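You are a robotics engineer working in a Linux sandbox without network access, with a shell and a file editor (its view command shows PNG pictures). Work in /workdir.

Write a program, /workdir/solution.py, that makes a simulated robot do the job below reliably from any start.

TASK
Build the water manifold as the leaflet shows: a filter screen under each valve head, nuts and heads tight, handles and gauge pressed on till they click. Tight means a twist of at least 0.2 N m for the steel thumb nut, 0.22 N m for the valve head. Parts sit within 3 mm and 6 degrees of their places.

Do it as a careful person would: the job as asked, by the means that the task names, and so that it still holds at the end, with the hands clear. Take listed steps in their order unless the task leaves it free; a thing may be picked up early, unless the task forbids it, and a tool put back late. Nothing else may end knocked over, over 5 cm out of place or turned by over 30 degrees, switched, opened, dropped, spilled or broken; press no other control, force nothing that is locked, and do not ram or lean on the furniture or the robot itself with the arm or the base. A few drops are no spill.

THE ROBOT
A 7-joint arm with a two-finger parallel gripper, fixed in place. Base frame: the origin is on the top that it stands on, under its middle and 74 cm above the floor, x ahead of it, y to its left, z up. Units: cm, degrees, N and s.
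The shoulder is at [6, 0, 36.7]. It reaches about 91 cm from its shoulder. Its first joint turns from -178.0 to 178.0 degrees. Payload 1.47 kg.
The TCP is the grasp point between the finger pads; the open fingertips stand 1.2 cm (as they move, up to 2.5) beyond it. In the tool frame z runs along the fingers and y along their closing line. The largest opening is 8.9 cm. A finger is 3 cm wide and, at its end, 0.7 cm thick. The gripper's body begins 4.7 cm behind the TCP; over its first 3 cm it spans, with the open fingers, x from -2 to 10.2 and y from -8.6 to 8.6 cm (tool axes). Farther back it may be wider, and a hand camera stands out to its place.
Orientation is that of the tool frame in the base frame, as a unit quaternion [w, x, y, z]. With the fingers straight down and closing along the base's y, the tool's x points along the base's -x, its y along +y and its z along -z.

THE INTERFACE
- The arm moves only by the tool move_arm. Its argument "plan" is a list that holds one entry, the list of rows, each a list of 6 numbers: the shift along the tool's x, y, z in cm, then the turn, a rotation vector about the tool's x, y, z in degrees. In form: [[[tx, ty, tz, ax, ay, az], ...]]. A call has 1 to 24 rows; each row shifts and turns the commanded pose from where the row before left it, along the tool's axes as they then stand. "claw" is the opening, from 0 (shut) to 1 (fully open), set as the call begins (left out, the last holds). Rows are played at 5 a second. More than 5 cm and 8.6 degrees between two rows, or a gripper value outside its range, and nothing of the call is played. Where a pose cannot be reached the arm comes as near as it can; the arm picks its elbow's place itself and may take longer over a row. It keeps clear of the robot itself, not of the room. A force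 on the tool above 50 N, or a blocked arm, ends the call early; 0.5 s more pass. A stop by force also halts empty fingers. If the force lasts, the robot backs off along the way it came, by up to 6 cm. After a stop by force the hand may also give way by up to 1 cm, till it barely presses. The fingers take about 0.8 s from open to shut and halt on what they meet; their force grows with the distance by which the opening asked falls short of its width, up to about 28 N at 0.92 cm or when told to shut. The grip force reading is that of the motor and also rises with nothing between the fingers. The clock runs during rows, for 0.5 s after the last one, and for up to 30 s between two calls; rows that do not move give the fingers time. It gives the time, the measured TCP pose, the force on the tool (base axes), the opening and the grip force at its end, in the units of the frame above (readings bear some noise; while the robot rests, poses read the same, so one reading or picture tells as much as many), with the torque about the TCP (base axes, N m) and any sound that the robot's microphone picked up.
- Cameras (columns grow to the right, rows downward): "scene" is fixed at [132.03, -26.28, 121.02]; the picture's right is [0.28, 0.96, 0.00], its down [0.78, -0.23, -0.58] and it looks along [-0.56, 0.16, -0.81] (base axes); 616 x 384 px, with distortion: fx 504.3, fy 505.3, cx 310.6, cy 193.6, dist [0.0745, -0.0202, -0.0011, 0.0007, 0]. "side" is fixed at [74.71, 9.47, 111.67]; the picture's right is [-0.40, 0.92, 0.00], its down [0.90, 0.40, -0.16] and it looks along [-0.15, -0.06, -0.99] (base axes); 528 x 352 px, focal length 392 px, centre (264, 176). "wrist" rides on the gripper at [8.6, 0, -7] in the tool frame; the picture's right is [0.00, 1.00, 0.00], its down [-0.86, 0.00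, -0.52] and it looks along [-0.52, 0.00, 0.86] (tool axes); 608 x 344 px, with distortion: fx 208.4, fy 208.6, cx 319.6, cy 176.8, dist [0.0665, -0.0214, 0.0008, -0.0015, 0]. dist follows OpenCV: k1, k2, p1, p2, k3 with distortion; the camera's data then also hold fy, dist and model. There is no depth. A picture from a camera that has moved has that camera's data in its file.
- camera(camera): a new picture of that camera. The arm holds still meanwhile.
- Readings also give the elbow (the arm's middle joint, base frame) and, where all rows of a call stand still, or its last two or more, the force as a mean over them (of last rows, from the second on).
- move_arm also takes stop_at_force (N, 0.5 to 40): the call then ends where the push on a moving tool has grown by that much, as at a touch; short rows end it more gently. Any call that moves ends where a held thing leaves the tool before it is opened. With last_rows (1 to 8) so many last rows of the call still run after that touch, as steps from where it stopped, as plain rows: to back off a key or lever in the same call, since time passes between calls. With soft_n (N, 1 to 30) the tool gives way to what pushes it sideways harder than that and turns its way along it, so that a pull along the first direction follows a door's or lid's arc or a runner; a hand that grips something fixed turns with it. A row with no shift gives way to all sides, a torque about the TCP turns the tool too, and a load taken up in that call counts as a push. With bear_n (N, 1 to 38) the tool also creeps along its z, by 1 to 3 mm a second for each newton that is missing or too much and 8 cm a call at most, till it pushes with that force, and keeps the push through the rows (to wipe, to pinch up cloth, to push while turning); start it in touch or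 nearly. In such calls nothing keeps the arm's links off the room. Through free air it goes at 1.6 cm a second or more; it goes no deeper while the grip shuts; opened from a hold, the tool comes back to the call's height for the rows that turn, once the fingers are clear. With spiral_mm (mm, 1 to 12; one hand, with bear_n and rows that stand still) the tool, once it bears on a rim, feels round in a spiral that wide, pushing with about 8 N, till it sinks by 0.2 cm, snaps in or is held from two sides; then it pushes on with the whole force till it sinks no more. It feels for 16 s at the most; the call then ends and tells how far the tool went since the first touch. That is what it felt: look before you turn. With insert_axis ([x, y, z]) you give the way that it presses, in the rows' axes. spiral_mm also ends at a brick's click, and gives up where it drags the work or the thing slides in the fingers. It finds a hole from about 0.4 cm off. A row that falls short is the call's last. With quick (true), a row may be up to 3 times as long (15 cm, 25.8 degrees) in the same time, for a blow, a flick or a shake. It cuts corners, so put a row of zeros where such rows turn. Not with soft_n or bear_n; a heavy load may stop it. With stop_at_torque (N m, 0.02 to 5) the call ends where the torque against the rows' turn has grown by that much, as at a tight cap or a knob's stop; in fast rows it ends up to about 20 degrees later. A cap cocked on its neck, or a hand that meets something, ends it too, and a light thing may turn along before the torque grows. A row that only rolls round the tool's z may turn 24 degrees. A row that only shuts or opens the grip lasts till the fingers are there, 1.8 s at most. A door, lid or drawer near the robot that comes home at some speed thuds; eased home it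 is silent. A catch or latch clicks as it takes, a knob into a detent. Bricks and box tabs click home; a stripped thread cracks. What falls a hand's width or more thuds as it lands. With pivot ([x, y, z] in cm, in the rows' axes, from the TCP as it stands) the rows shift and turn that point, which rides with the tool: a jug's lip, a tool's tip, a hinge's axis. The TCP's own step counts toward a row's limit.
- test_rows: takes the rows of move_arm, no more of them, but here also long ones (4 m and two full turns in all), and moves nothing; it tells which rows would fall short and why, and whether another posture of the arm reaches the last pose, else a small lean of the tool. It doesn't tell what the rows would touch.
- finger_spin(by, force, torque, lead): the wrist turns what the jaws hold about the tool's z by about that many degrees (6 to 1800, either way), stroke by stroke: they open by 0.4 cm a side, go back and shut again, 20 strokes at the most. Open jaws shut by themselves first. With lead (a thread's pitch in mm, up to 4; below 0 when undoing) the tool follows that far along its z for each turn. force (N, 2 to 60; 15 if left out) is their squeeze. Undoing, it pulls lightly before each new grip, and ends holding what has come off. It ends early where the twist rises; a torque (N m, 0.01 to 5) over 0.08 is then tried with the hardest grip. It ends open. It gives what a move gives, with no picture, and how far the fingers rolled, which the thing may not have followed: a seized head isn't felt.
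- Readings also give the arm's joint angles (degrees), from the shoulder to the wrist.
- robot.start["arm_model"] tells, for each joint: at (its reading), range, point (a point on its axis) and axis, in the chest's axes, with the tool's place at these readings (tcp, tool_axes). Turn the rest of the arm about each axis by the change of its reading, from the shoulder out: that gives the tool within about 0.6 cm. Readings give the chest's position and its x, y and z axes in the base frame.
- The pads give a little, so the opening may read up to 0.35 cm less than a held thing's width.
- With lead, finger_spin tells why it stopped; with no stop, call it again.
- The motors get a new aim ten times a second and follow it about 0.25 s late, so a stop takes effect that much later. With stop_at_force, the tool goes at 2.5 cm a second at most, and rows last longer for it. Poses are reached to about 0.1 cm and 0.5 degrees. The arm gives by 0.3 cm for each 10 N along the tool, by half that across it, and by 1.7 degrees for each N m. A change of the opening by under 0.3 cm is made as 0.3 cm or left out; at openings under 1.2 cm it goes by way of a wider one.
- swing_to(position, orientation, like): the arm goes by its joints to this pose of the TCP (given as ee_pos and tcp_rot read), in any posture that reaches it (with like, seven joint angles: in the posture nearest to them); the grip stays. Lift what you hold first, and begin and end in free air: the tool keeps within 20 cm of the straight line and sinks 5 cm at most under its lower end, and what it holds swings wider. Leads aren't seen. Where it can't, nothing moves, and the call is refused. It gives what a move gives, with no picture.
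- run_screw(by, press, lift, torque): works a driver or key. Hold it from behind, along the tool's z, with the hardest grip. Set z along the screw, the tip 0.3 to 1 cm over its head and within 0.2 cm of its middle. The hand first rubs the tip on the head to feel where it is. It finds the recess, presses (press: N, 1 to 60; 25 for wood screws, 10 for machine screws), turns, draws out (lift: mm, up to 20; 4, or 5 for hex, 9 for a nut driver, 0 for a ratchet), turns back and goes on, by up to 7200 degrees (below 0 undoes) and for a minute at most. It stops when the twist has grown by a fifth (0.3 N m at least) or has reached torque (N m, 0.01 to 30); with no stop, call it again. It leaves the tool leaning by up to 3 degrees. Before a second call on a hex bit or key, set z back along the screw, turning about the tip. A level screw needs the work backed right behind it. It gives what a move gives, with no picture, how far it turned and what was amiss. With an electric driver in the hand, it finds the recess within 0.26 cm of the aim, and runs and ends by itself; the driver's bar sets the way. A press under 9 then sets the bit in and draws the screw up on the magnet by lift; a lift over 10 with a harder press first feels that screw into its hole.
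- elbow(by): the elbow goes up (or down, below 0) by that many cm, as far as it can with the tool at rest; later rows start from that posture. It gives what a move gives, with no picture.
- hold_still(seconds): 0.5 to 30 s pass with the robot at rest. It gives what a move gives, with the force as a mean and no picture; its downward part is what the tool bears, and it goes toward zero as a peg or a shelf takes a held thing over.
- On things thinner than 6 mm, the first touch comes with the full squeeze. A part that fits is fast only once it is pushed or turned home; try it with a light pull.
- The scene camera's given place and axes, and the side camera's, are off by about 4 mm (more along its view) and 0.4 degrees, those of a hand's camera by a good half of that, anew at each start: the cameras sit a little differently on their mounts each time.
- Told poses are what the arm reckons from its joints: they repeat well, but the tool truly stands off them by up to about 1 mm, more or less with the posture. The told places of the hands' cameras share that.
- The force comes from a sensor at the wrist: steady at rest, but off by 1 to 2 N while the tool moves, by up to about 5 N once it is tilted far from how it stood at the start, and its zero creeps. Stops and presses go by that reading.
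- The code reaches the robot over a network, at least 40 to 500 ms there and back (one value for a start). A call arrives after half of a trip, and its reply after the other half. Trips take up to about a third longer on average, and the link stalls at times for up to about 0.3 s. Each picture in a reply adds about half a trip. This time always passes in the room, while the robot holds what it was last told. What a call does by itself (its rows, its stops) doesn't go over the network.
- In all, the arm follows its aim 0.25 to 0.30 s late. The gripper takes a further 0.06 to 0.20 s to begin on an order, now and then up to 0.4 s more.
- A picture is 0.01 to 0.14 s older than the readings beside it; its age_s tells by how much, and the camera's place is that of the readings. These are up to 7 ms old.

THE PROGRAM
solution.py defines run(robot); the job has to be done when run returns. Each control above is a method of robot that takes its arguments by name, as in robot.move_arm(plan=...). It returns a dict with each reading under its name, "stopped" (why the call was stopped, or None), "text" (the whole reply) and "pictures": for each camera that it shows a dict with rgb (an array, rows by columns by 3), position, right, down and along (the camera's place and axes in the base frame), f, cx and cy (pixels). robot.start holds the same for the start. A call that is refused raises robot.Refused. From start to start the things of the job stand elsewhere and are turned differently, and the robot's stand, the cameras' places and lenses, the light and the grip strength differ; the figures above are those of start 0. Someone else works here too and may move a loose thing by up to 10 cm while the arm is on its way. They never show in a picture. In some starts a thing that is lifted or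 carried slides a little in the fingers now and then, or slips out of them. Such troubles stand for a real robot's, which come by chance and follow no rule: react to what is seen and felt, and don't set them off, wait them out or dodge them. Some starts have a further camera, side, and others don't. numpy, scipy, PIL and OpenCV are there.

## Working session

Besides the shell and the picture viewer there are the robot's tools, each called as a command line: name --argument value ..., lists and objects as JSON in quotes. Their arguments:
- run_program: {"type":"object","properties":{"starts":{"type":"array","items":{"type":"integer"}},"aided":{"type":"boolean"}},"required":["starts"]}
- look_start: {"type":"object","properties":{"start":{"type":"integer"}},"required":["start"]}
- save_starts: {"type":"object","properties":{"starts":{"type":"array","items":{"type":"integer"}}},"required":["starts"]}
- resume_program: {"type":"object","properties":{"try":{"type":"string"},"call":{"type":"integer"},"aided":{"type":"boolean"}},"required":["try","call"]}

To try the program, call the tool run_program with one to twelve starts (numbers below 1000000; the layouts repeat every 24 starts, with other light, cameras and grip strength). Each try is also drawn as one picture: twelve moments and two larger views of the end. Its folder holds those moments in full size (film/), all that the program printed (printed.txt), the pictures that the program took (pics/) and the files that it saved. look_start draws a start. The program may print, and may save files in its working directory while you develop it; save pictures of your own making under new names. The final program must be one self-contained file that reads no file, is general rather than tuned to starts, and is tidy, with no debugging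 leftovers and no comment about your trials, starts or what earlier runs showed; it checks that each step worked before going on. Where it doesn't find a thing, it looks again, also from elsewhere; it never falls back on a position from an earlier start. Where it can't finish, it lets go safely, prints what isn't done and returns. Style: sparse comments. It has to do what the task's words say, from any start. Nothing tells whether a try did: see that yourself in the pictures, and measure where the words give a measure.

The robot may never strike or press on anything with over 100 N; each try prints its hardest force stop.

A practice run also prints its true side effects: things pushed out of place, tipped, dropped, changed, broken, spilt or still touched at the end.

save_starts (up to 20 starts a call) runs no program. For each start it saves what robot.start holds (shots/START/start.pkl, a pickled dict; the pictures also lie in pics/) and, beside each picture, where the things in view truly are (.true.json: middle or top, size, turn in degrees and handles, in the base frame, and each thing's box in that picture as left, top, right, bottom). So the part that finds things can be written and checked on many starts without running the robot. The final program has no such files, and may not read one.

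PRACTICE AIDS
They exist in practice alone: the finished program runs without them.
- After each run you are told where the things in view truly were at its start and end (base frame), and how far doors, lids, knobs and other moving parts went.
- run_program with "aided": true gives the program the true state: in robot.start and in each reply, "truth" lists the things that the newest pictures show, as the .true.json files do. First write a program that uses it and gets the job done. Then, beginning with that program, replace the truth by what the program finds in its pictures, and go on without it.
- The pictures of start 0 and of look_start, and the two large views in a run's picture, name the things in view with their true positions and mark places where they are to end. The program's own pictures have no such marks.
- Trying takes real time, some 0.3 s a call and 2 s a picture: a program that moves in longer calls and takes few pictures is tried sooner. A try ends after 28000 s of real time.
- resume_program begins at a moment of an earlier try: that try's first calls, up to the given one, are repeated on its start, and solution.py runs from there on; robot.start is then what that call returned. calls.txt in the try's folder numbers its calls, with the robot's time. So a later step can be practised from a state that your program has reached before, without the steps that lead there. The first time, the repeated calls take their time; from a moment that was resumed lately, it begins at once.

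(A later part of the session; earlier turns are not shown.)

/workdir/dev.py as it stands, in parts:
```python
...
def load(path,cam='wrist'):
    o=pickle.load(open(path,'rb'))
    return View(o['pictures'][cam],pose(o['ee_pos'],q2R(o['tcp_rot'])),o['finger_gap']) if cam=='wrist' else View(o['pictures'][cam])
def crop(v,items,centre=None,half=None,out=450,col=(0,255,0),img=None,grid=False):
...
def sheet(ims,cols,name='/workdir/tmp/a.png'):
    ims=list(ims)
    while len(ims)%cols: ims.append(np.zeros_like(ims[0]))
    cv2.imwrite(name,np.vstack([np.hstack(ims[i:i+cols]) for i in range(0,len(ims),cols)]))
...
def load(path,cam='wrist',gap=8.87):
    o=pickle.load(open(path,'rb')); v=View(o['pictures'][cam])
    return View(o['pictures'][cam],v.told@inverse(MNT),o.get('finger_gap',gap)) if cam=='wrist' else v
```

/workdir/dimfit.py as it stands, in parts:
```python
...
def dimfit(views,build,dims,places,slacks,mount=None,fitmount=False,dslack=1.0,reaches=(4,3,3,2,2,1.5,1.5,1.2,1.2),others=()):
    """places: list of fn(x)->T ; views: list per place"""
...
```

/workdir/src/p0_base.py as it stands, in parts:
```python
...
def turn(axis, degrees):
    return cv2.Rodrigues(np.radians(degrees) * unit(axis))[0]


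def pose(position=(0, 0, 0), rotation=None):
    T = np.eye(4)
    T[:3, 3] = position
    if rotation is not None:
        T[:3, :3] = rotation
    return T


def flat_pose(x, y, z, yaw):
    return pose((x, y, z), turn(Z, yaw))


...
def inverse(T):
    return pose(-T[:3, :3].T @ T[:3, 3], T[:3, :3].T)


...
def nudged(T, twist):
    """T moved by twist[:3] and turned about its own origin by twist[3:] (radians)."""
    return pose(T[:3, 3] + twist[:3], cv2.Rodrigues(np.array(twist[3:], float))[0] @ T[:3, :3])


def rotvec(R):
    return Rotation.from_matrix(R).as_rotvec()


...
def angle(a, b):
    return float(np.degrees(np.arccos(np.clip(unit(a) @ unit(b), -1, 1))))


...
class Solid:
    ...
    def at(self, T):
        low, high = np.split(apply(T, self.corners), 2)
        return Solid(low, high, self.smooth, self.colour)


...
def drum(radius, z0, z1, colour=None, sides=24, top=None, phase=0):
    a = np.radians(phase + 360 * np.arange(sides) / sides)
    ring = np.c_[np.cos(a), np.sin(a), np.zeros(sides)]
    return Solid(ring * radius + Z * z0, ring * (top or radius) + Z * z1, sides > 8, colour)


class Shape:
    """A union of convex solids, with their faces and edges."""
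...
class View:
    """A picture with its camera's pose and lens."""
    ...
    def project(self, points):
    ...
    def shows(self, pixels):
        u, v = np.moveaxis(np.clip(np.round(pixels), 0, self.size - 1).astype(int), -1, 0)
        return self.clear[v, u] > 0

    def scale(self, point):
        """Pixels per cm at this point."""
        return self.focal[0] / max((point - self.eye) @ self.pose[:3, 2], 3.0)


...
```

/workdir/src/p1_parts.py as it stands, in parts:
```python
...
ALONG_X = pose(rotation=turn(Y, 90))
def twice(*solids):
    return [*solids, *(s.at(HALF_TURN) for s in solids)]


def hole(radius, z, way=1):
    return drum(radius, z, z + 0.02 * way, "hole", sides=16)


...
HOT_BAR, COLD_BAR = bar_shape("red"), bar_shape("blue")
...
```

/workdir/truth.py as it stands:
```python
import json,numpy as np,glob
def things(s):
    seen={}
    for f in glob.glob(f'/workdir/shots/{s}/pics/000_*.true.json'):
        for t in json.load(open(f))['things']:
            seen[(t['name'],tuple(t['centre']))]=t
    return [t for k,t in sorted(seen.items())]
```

```bash
cd /workdir && ls runs/008_start0 runs/008_start0/* | head -80; cat runs/008_start0/log.txt; cat runs/008_start0/printed.txt | head; cat shots/0/pics/000_side.true.json | head -c 3000
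```

```text
runs/008_start0/calls.txt
runs/008_start0/film.png
runs/008_start0/log.txt
runs/008_start0/printed.txt
runs/008_start0/solution.py
runs/008_start0/w000.pkl
runs/008_start0/w001.pkl
runs/008_start0/w002.pkl
runs/008_start0/w003.pkl
runs/008_start0/w004.pkl
runs/008_start0/w005.pkl
runs/008_start0/w006.pkl
runs/008_start0/w007.pkl
runs/008_start0/w008.pkl
runs/008_start0/w009.pkl
runs/008_start0/w010.pkl
runs/008_start0/w011.pkl
runs/008_start0/w012.pkl
runs/008_start0/w013.pkl
runs/008_start0/w014.pkl
runs/008_start0/w015.pkl
runs/008_start0/w016.pkl
runs/008_start0/w017.pkl

runs/008_start0:
calls.txt
film
film.png
log.txt
pics
printed.txt
solution.py
w000.pkl
w001.pkl
w002.pkl
w003.pkl
w004.pkl
w005.pkl
w006.pkl
w007.pkl
w008.pkl
w009.pkl
w010.pkl
w011.pkl
w012.pkl
w013.pkl
w014.pkl
w015.pkl
w016.pkl
w017.pkl

runs/008_start0/film:
00_0s.png
01_8s.png
02_15s.png
03_21s.png
04_27s.png
05_34s.png
06_34s.png
07_39s.png
08_45s.png
09_51s.png
10_61s.png
11_61s.png

runs/008_start0/pics:
000_scene.json
000_scene.png
000_side.json
000_side.png
000_wrist.json
000_wrist.png
004_wrist.json
004_wrist.png
006_wrist.json
006_wrist.png
009_wrist.json
009_wrist.png
013_wrist.json
013_wrist.png
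travel True [ -11.   -1.   -0.  119.   -0.   62. -118.] [ 21.  -0. -21.  -0.   0.   0.  -0.] None 6.8 wall 3.67 10.71
travel True [-11.  13.  -0. 130.  -0.  38. -88.] [ 21.   1. -20.   0.   7.  -0.  -5.] None 4.2 wall 2.23 16.23
travel True [-11.  13.  -0. 130.  -0.  38.   2.] [ 34.   3. -34.  -1.  14.   2. -10.] None 3.4 wall 1.94 18.72
  swing from [ 51.   8. -51.  -1.  25.   3. -19.] t: 18.6;ee_pos: [51.35, -9.1, 17.11];tcp_rot: [0.004, -0.62, 0.784, 0.002];force: [0.2, -0.1, -0.2];ft_torque: [0.03, 0.03, 0.0];finger_gap: 8.87;gras
travel True [-11.  13.  -0. 130.  -0.  38.  92.] [ 1.  0. -1. -0.  0.  0.  0.] None 5.3 wall 2.92 22.31
travel True [ 32.  21.  -0. 115. -14.  73. 160.] [-6. -0.  7.  1. -3.  0.  2.] None 6.9 wall 3.55 34.06
travel True [ 56.   1.  -0. 142. -18.  65. 158.] [-19.  -0.  19.   0.   0.   0.  -0.] None 1.8 wall 0.99 35.77
travel True [-10.  41.  -0.  90. -42.  36.  82.] [ 4.  0. -5.  1.  5. -2. -3.] None 4.4 wall 2.44 38.96
travel True [-24.  46.  -0.  83. -37.  31.  65.] [ 2. -0. -3.  0.  3. -1. -2.] None 2.1 wall 1.09 40.82
[ 0.24 -0.07 -0.04] [-0.13  0.04 -0.22] [ 50.95 -10.02   0.  ] 134.54
travel True [-32.  70.  -0.  44.  -2.  58.  91.] [ 0. -1.  0.  1. -1. -1.  1.] None 2.9 wall 1.47 42.92
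travel True [-29.  54.  -0.  71.  -1.  54.  62.] [-6.  1.  9. -1. -8.  1.  4.] None 2.1 wall 1.11 44.64
travel True [-20.  68.  -0.  54.  -6.  35.  80.] [-2. -0.  3.  0. -5. -0.  3.] None 1.9 wall 1.01 46.28
travel True [-9. 56. -0. 69. -1. 55. 82.] [-6.  0.  9.  0. -8.  0.  4.] None 2.1 wall 1.13 48.09
travel True [  1.  44.   0.  88.   3.  63. 115.] [-4.  0.  5. -0. -5.  0.  3.] None 1.8 wall 0.98 49.81
travel True [ 21.  19.  -0. 132.  -6.  36.  84.] [-19.   1.  19.  -0. -11.   1.   8.] None 2.7 wall 1.48 51.86
travel True [ 46.   4.  -0. 156.  -2.  21. 138.] [-26.   0.  25.   0.  -6.   0.   4.] None 2.2 wall 1.13 53.58
travel True [ 30.   2.   0. 158.   1.  43. 113.] [-19.  -0.  19.   0.  -0.  -0.   0.] None 1.7 wall 0.96 55.37
travel True [  2.  -9.  -0. 172.  -4.  17.  95.] [-3. -0.  4. -0.  2.  1. -2.] None 1.7 wall 0.83 56.8
snap wall 0.48
hold5 wall 2.9
{"time_s": 0.0, "things": [{"name": "manifold bracket", "centre": [51.0, -10.1, 4.5], "size": [27.0, 18.0, 6.5], "yaw": 135.0, "tilt": 0, "foot_top_z": [1.2, 7.7], "box": [180, 92, 289, 181]}, {"name": "hot water bar", "centre": [64.4, -37.9, 3.4], "size": [25.0, 4.3, 4.3], "yaw": 135.0, "tilt": 0, "foot_top_z": [1.2, 5.5], "box": [81, 118, 169, 156]}, {"name": "cold water bar", "centre": [70.1, -32.3, 3.4], "size": [25.0, 4.3, 4.3], "yaw": 135.0, "tilt": 0, "foot_top_z": [1.2, 5.5], "box": [90, 143, 178, 182]}, {"name": "clamp bar", "centre": [78.7, -30.5, 1.9], "size": [1.5, 13.2, 1.4], "yaw": -135.0, "tilt": 0, "foot_top_z": [1.2, 2.6], "box": [104, 184, 151, 206]}, {"name": "clamp bar", "centre": [81.7, -24.3, 1.9], "size": [1.5, 13.2, 1.4], "yaw": 62.0, "tilt": 0, "foot_top_z": [1.2, 2.6], "box": [121, 197, 164, 231]}, {"name": "filter screen", "centre": [68.4, -5.1, 2.5], "size": [1.5, 1.5, 2.6], "yaw": 107.0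, "tilt": 0, "foot_top_z": [1.2, 3.8]}, {"name": "filter screen", "centre": [33.1, -10.2, 2.5], "size": [1.5, 1.5, 2.6], "yaw": 77.0, "tilt": 0, "foot_top_z": [1.2, 3.8], "box": [256, 77, 261, 85]}, {"name": "filter screen", "centre": [40.5, 23.6, 2.5], "size": [1.5, 1.5, 2.6], "yaw": -116.0, "tilt": 0, "foot_top_z": [1.2, 3.8], "box": [353, 145, 361, 152]}, {"name": "filter screen", "centre": [28.2, 23.0, 2.5], "size": [1.5, 1.5, 2.6], "yaw": -136.0, "tilt": 0, "foot_top_z": [1.2, 3.8], "box": [367, 106, 374, 113]}, {"name": "steel thumb nut", "centre": [73.0, -9.8, 2.1], "size": [2.5, 2.5, 1.8], "yaw": -165.0, "tilt": 0, "foot_top_z": [1.2, 3.0], "box": [198, 201, 208, 211]}, {"name": "steel thumb nut", "centre": [66.4, -0.9, 2.1], "size": [2.5, 2.5, 1.8], "yaw": -151.0, "tilt": 0, "foot_top_z": [1.2, 3.0], "box": [237, 193, 246, 202]}, {"name": "valve head", "centre": [43.9, 15.5, 2.8], "size": [3.6, 3.1, 4.9], "yaw": -11.0, "tilt": 90, "foot_top_z": [1.2, 4.3], "box": [319, 142, 337, 157]}, {"name": "valve head", "centre": [40.6, 8.7, 2.8], "size": [3.6, 3.1, 4.9], "yaw": 6.0, "tilt": 90, "foot_top_z": [1.2, 4.3], "box": [300, 123, 319, 136]}, {"name": "valve head", "centre": [37.0, 19.1, 2.8], "size": [3.6, 3.1, 4.9], "yaw": 30.0, "tilt": 90, "foot_top_z": [1.2, 4.3], "box": [339, 124, 357, 137]}, {"name": "valve head", "centre": [23.5, 27.6, 1.4], "size": [3.6, 3.1, 4.9], "yaw": -138.0, "tilt": 108, "foot_top_z": [-0.8, 3.7], "box": [380, 97, 397, 110]}, {"name": "red valve handle", "centre": [33.9, -1.4, 2.1], "size": [3.7, 3.7, 1.8], "yaw": -55.0, "tilt": 0, "foot_top_z": [1.2, 3.0], "box": [279, 88, 292, 101]}]}
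```

View /workdir/start0/pics/000_scene.png

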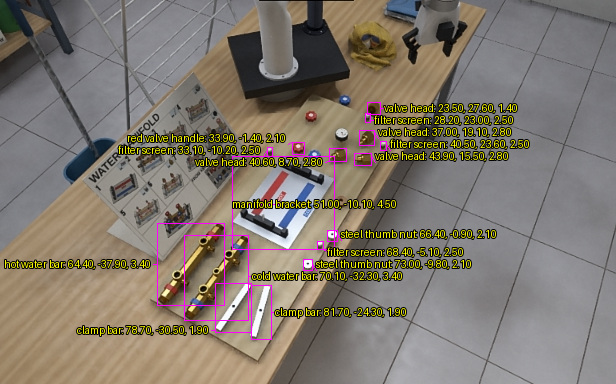

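```bash
cd /workdir && cat >> dev.py <<'EOF'
import os
def mkview(d,err=None):
    T=d['told']; v=View(dict(rgb=d['rgb'],position=T[:3,3],right=T[:3,0],down=T[:3,1],along=T[:3,2],f=d['focal'][0],fy=d['focal'][1],cx=d['centre'][0],cy=d['centre'][1],dist=d['dist']),d['tool'],d['gap'])
    v.pose=d['pose'] if err is None else v.told@err; v.d=d
    return v
def loadrun(path):
    ds=[pickle.load(open(f,'rb')) for f in sorted(glob.glob(path+'/w*.pkl'))]
    err=inverse(ds[-1]['told'])@ds[-1]['pose']
    return [mkview(d,err) for d in ds]
def label(im,t):
    im=np.ascontiguousarray(im); cv2.putText(im,str(t),(3,14),0,.5,(0,0,0),3); cv2.putText(im,str(t),(3,14),0,.5,(0,255,255),1); return im
EOF
cat > /tmp/v.py <<'EOF'
import sys; sys.path.insert(0,'/workdir')
from dev import *
V=loadrun('runs/008_start0')
sheet([label(v.rgb[:,:,::-1],i) for i,v in enumerate(V) if i in range(4,16)],3)
EOF
rm -f tmp/a.png; python /tmp/v.py
```

```text
(no output)
```

View /workdir/tmp/a.png

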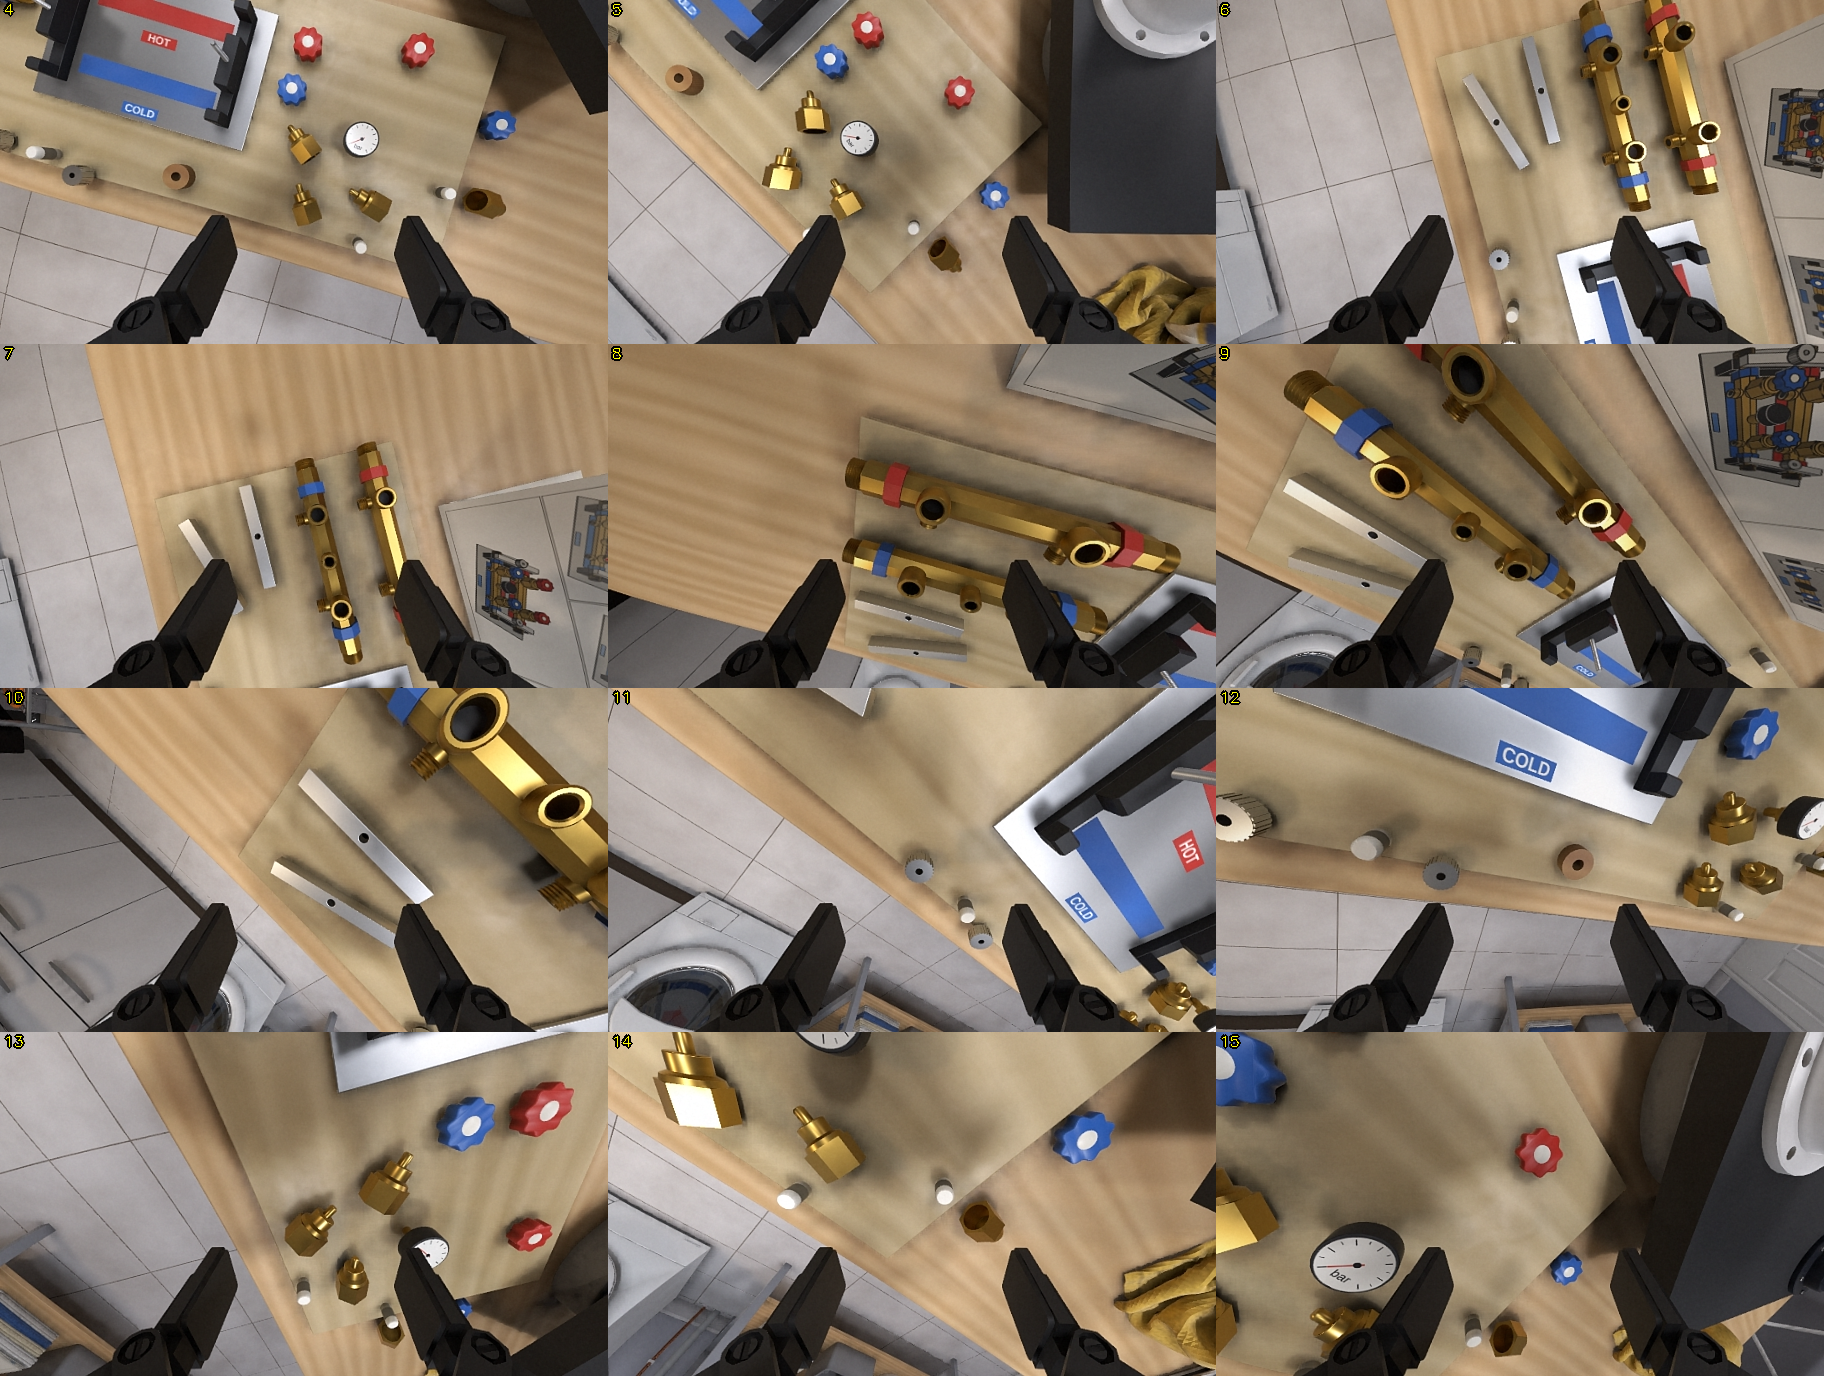

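```bash
cd /workdir && cat > /tmp/v.py <<'EOF'
import sys; sys.path.insert(0,'/workdir')
from dev import *
from truth import things
import json
V=loadrun('runs/008_start0')
for t in things(0): print(t['name'],t['centre'],t['yaw'],t['tilt'],t['foot_top_z'])
print(os.listdir('runs/008_start0/pics'))
def best(V,p,n=4,m=25):
    c=[]
    for v in V:
        u=v.project(p)
        if (p-v.eye)@v.pose[:3,2]>0 and all(v.shows(u+np.array(d)) for d in((0,0),(m,0),(-m,0),(0,m),(0,-m))): c.append((-v.scale(p),len(c),v))
    return [x[2] for x in sorted(c)[:n]]
ims=[]
T=flat_pose(70.1,-32.3,2.5,135)@pose((0,.65,0)); 
for i in (6,7,9,10): ims.append(crop(V[i],[(COLD_BAR,T)],out=700))
sheet(ims,2)
EOF
rm -f tmp/a.png; python /tmp/v.py
```

```text
clamp bar [78.7, -30.5, 1.9] -135.0 0 [1.2, 2.6]
clamp bar [81.7, -24.3, 1.9] 62.0 0 [1.2, 2.6]
cold water bar [70.1, -32.3, 3.4] 135.0 0 [1.2, 5.5]
filter screen [28.2, 23.0, 2.5] -136.0 0 [1.2, 3.8]
filter screen [33.1, -10.2, 2.5] 77.0 0 [1.2, 3.8]
filter screen [40.5, 23.6, 2.5] -116.0 0 [1.2, 3.8]
filter screen [68.4, -5.1, 2.5] 107.0 0 [1.2, 3.8]
hot water bar [64.4, -37.9, 3.4] 135.0 0 [1.2, 5.5]
manifold bracket [51.0, -10.1, 4.5] 135.0 0 [1.2, 7.7]
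red valve handle [33.9, -1.4, 2.1] -55.0 0 [1.2, 3.0]
steel thumb nut [66.4, -0.9, 2.1] -151.0 0 [1.2, 3.0]
steel thumb nut [73.0, -9.8, 2.1] -165.0 0 [1.2, 3.0]
valve head [23.5, 27.6, 1.4] -138.0 108 [-0.8, 3.7]
valve head [37.0, 19.1, 2.8] 30.0 90 [1.2, 4.3]
valve head [40.6, 8.7, 2.8] 6.0 90 [1.2, 4.3]
valve head [43.9, 15.5, 2.8] -11.0 90 [1.2, 4.3]
['016_wrist.json', '033_wrist.json', '040_wrist.png', '000_scene.png', '044_wrist.json', '037_wrist.json', '033_wrist.png', '042_wrist.png', '004_wrist.json', '009_wrist.png', '021_wrist.json', '000_wrist.json', '000_scene.json', '004_wrist.png', '018_wrist.json', '025_wrist.json', '040_wrist.json', '045_wrist.png', '013_wrist.png', '037_wrist.png', '000_wrist.png', '044_wrist.png', '035_wrist.json', '006_wrist.png', '025_wrist.png', '009_wrist.json', '023_wrist.json', '045_wrist.json', '023_wrist.png', '006_wrist.json', '030_wrist.json', '028_wrist.json', '021_wrist.png', '028_wrist.png', '042_wrist.json', '016_wrist.png', '000_side.json', '030_wrist.png', '018_wrist.png', '013_wrist.json', '000_side.png', '035_wrist.png']
```

View /workdir/tmp/a.png

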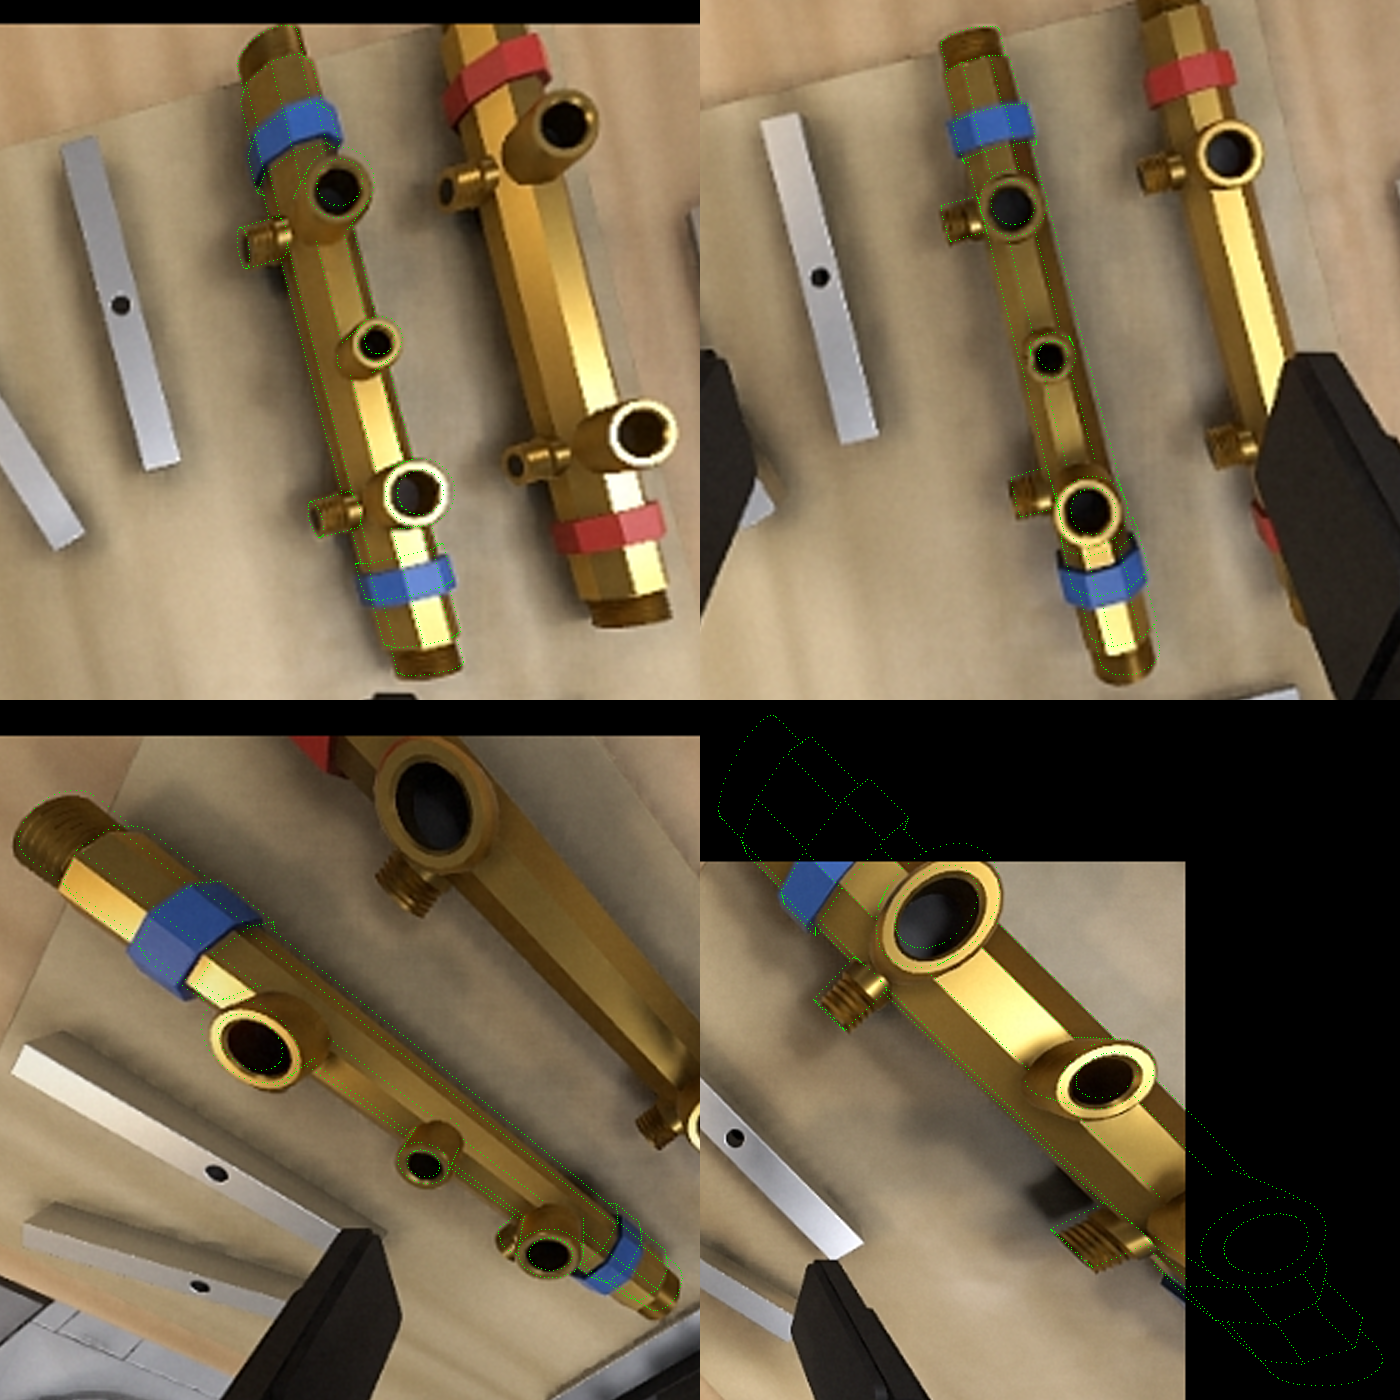

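```bash
cd /workdir && cat > m3.py <<'EOF'
from dimfit import *
from truth import things
def bar(cold,flat=1.3,L=11.3,bf=1.5,b0=7.8,b1=9.3,er=1.2,e1=12.5,px=5.6,pr=1.2,ph=3.0,hr=.8,ox=5.6,orr=.75,o1=2.8,oz=0,gr=.8,gh=3,ghr=.52):
    def octagon(flat, x0, x1):
        return drum(flat / np.cos(np.pi / 8), x0, x1, None, sides=8, phase=22.5).at(ALONG_X)
    solids = [octagon(flat, -L, L), *twice(octagon(bf, b0, b1), drum(er, L, e1).at(ALONG_X))]
    for s in (-1,1):
        solids += [k.at(pose((s*px, 0, 0))) for k in (drum(pr, 0.6, ph), hole(hr, ph))]
        solids.append(drum(orr, 1.3, o1).at(pose((s*ox, 0, oz), turn(X, 90))))
    if cold: solids += [drum(gr, 1.1, gh), hole(ghr, gh)]
    return Shape(*solids)
D=dict(flat=1.3,L=11.2,bf=1.5,b0=7.8,b1=9.3,er=1.2,e1=12.5,px=5.6,pr=1.2,ph=3.0,hr=.8,ox=5.6,orr=.75,o1=2.8,oz=0,gr=.8,gh=3,ghr=.52)
ims=[]
for s in (0,14,21):
  V=loadrun(f'runs/008_start{s}')
  for t in things(s):
    if t['name']=='cold water bar':
        T=flat_pose(*t['centre'][:2],2.5,t['yaw'])@pose((0,.65,0))
        vs=V[6:11]
        S,Ts,M=dimfit([vs],lambda **k:bar(True,**k),D,[lambda x:nudged(T,x)],[[.5,.5,.5,.05,.05,.05]],mount=inverse(V[0].told)@V[0].pose,dslack=.5)
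        e=inverse(flat_pose(*t['centre'],t['yaw']))@Ts[0]; print(e[:3,3].round(2),np.degrees(rotvec(e[:3,:3])).round(1),Ts[0][2,3])
        ims+=[crop(V[i],[(S,Ts[0])],out=700) for i in (9,10)]
sheet(ims[2:],2)
EOF
rm -f tmp/a.png; python m3.py
```

```text
median err px 0.25 n 5336
{'flat': 1.3, 'L': 11.26, 'bf': 1.58, 'b0': 8.08, 'b1': 9.38, 'er': 1.2, 'e1': 12.45, 'px': 5.53, 'pr': 1.18, 'ph': 2.64, 'hr': 0.84, 'ox': 5.48, 'orr': 0.73, 'o1': 2.69, 'oz': 0.07, 'gr': 0.89, 'gh': 2.6, 'ghr': 0.55}
[ 0.1   0.52 -0.56] [ 0.2 -0.1 -0.5] 2.8449396510527074
median err px 0.38 n 5960
{'flat': 1.3, 'L': 11.29, 'bf': 1.59, 'b0': 8.1, 'b1': 9.41, 'er': 1.2, 'e1': 12.49, 'px': 5.5, 'pr': 1.15, 'ph': 2.7, 'hr': 0.86, 'ox': 5.4, 'orr': 0.67, 'o1': 2.74, 'oz': 0.25, 'gr': 0.84, 'gh': 2.68, 'ghr': 0.58}
[ 0.    0.59 -0.59] [ 0.2  0.1 -0.5] 2.8050341223889546
median err px 0.23 n 4975
{'flat': 1.29, 'L': 11.28, 'bf': 1.58, 'b0': 8.09, 'b1': 9.4, 'er': 1.19, 'e1': 12.45, 'px': 5.49, 'pr': 1.18, 'ph': 2.64, 'hr': 0.81, 'ox': 5.48, 'orr': 0.7, 'o1': 2.69, 'oz': 0.21, 'gr': 0.84, 'gh': 2.68, 'ghr': 0.58}
[ 0.    0.54 -0.57] [ 0.1  0.  -0.1] 2.8348478871067613
```

View /workdir/tmp/a.png

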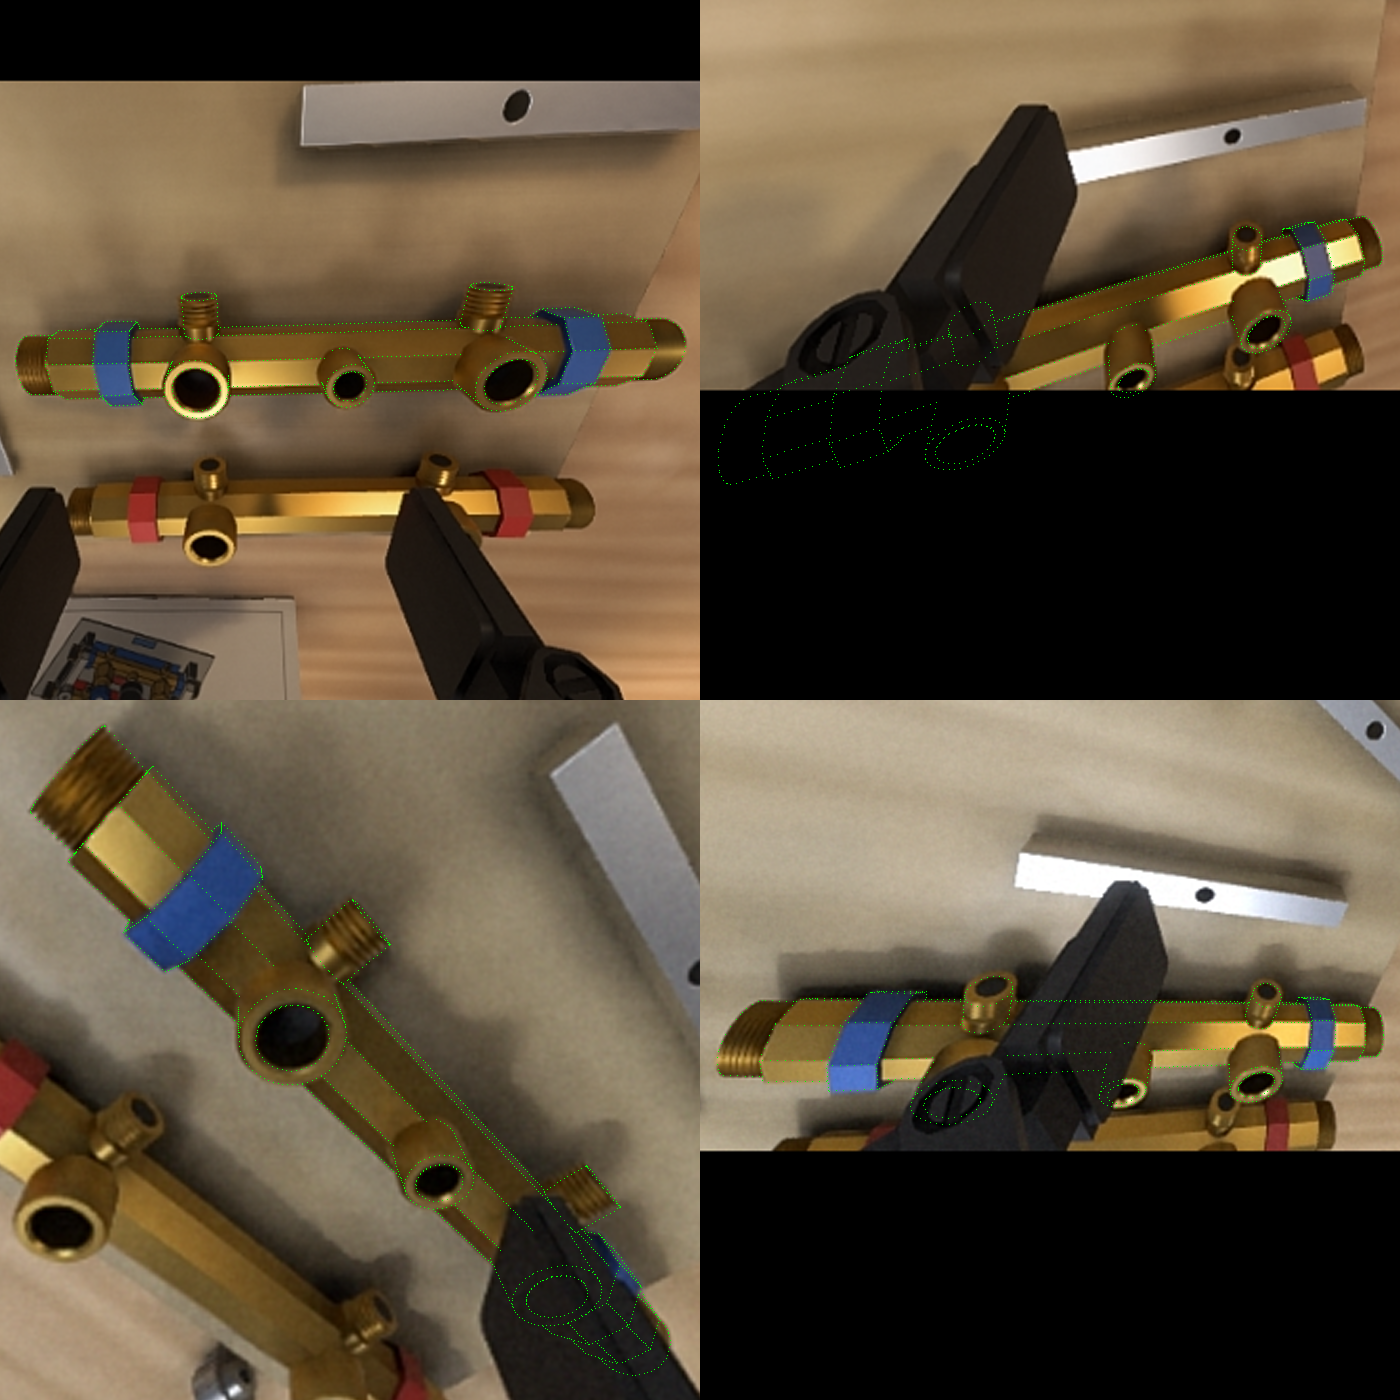

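```bash
cd /workdir && cat >> dev.py <<'EOF'
def best(V,p,n=4,r=1.5):
    c=[]; p=np.array(p,float)
    for v in V:
        u=v.project(p); m=r*v.scale(p)
        if (p-v.eye)@v.pose[:3,2]>0 and all(v.shows(u+np.array(d)) for d in((0,0),(m,0),(-m,0),(0,m),(0,-m))): c.append((-v.scale(p),len(c),v))
    return [x[2] for x in sorted(c)[:n]]
EOF
cat > /tmp/v.py <<'EOF'
import sys; sys.path.insert(0,'/workdir')
from dev import *
from truth import things
name=sys.argv[1]; r=float(sys.argv[2])
c=[]
for s in (0,14,21,23):
  V=loadrun(f'runs/008_start{s}')[:17]
  for t in things(s):
    if name in t['name']:
        p=np.array(t['centre'])
        for v in best(V,p,2,r*.7): c.append((-v.scale(p),len(c),label(crop(v,[],v.project(p),r*v.scale(p)*1.2,300),f"{s} t{t['tilt']} el{90-angle(v.eye-p,Z):.0f} {v.scale(p):.0f}")))
sheet([x[2] for x in sorted(c)[:20]],5)
EOF
rm -f tmp/a.png; python /tmp/v.py head 3; cp tmp/a.png tmp/b.png;  python /tmp/v.py nut 2; cp tmp/a.png tmp/c.png; python /tmp/v.py screen 2
```

```text
(no output)
```

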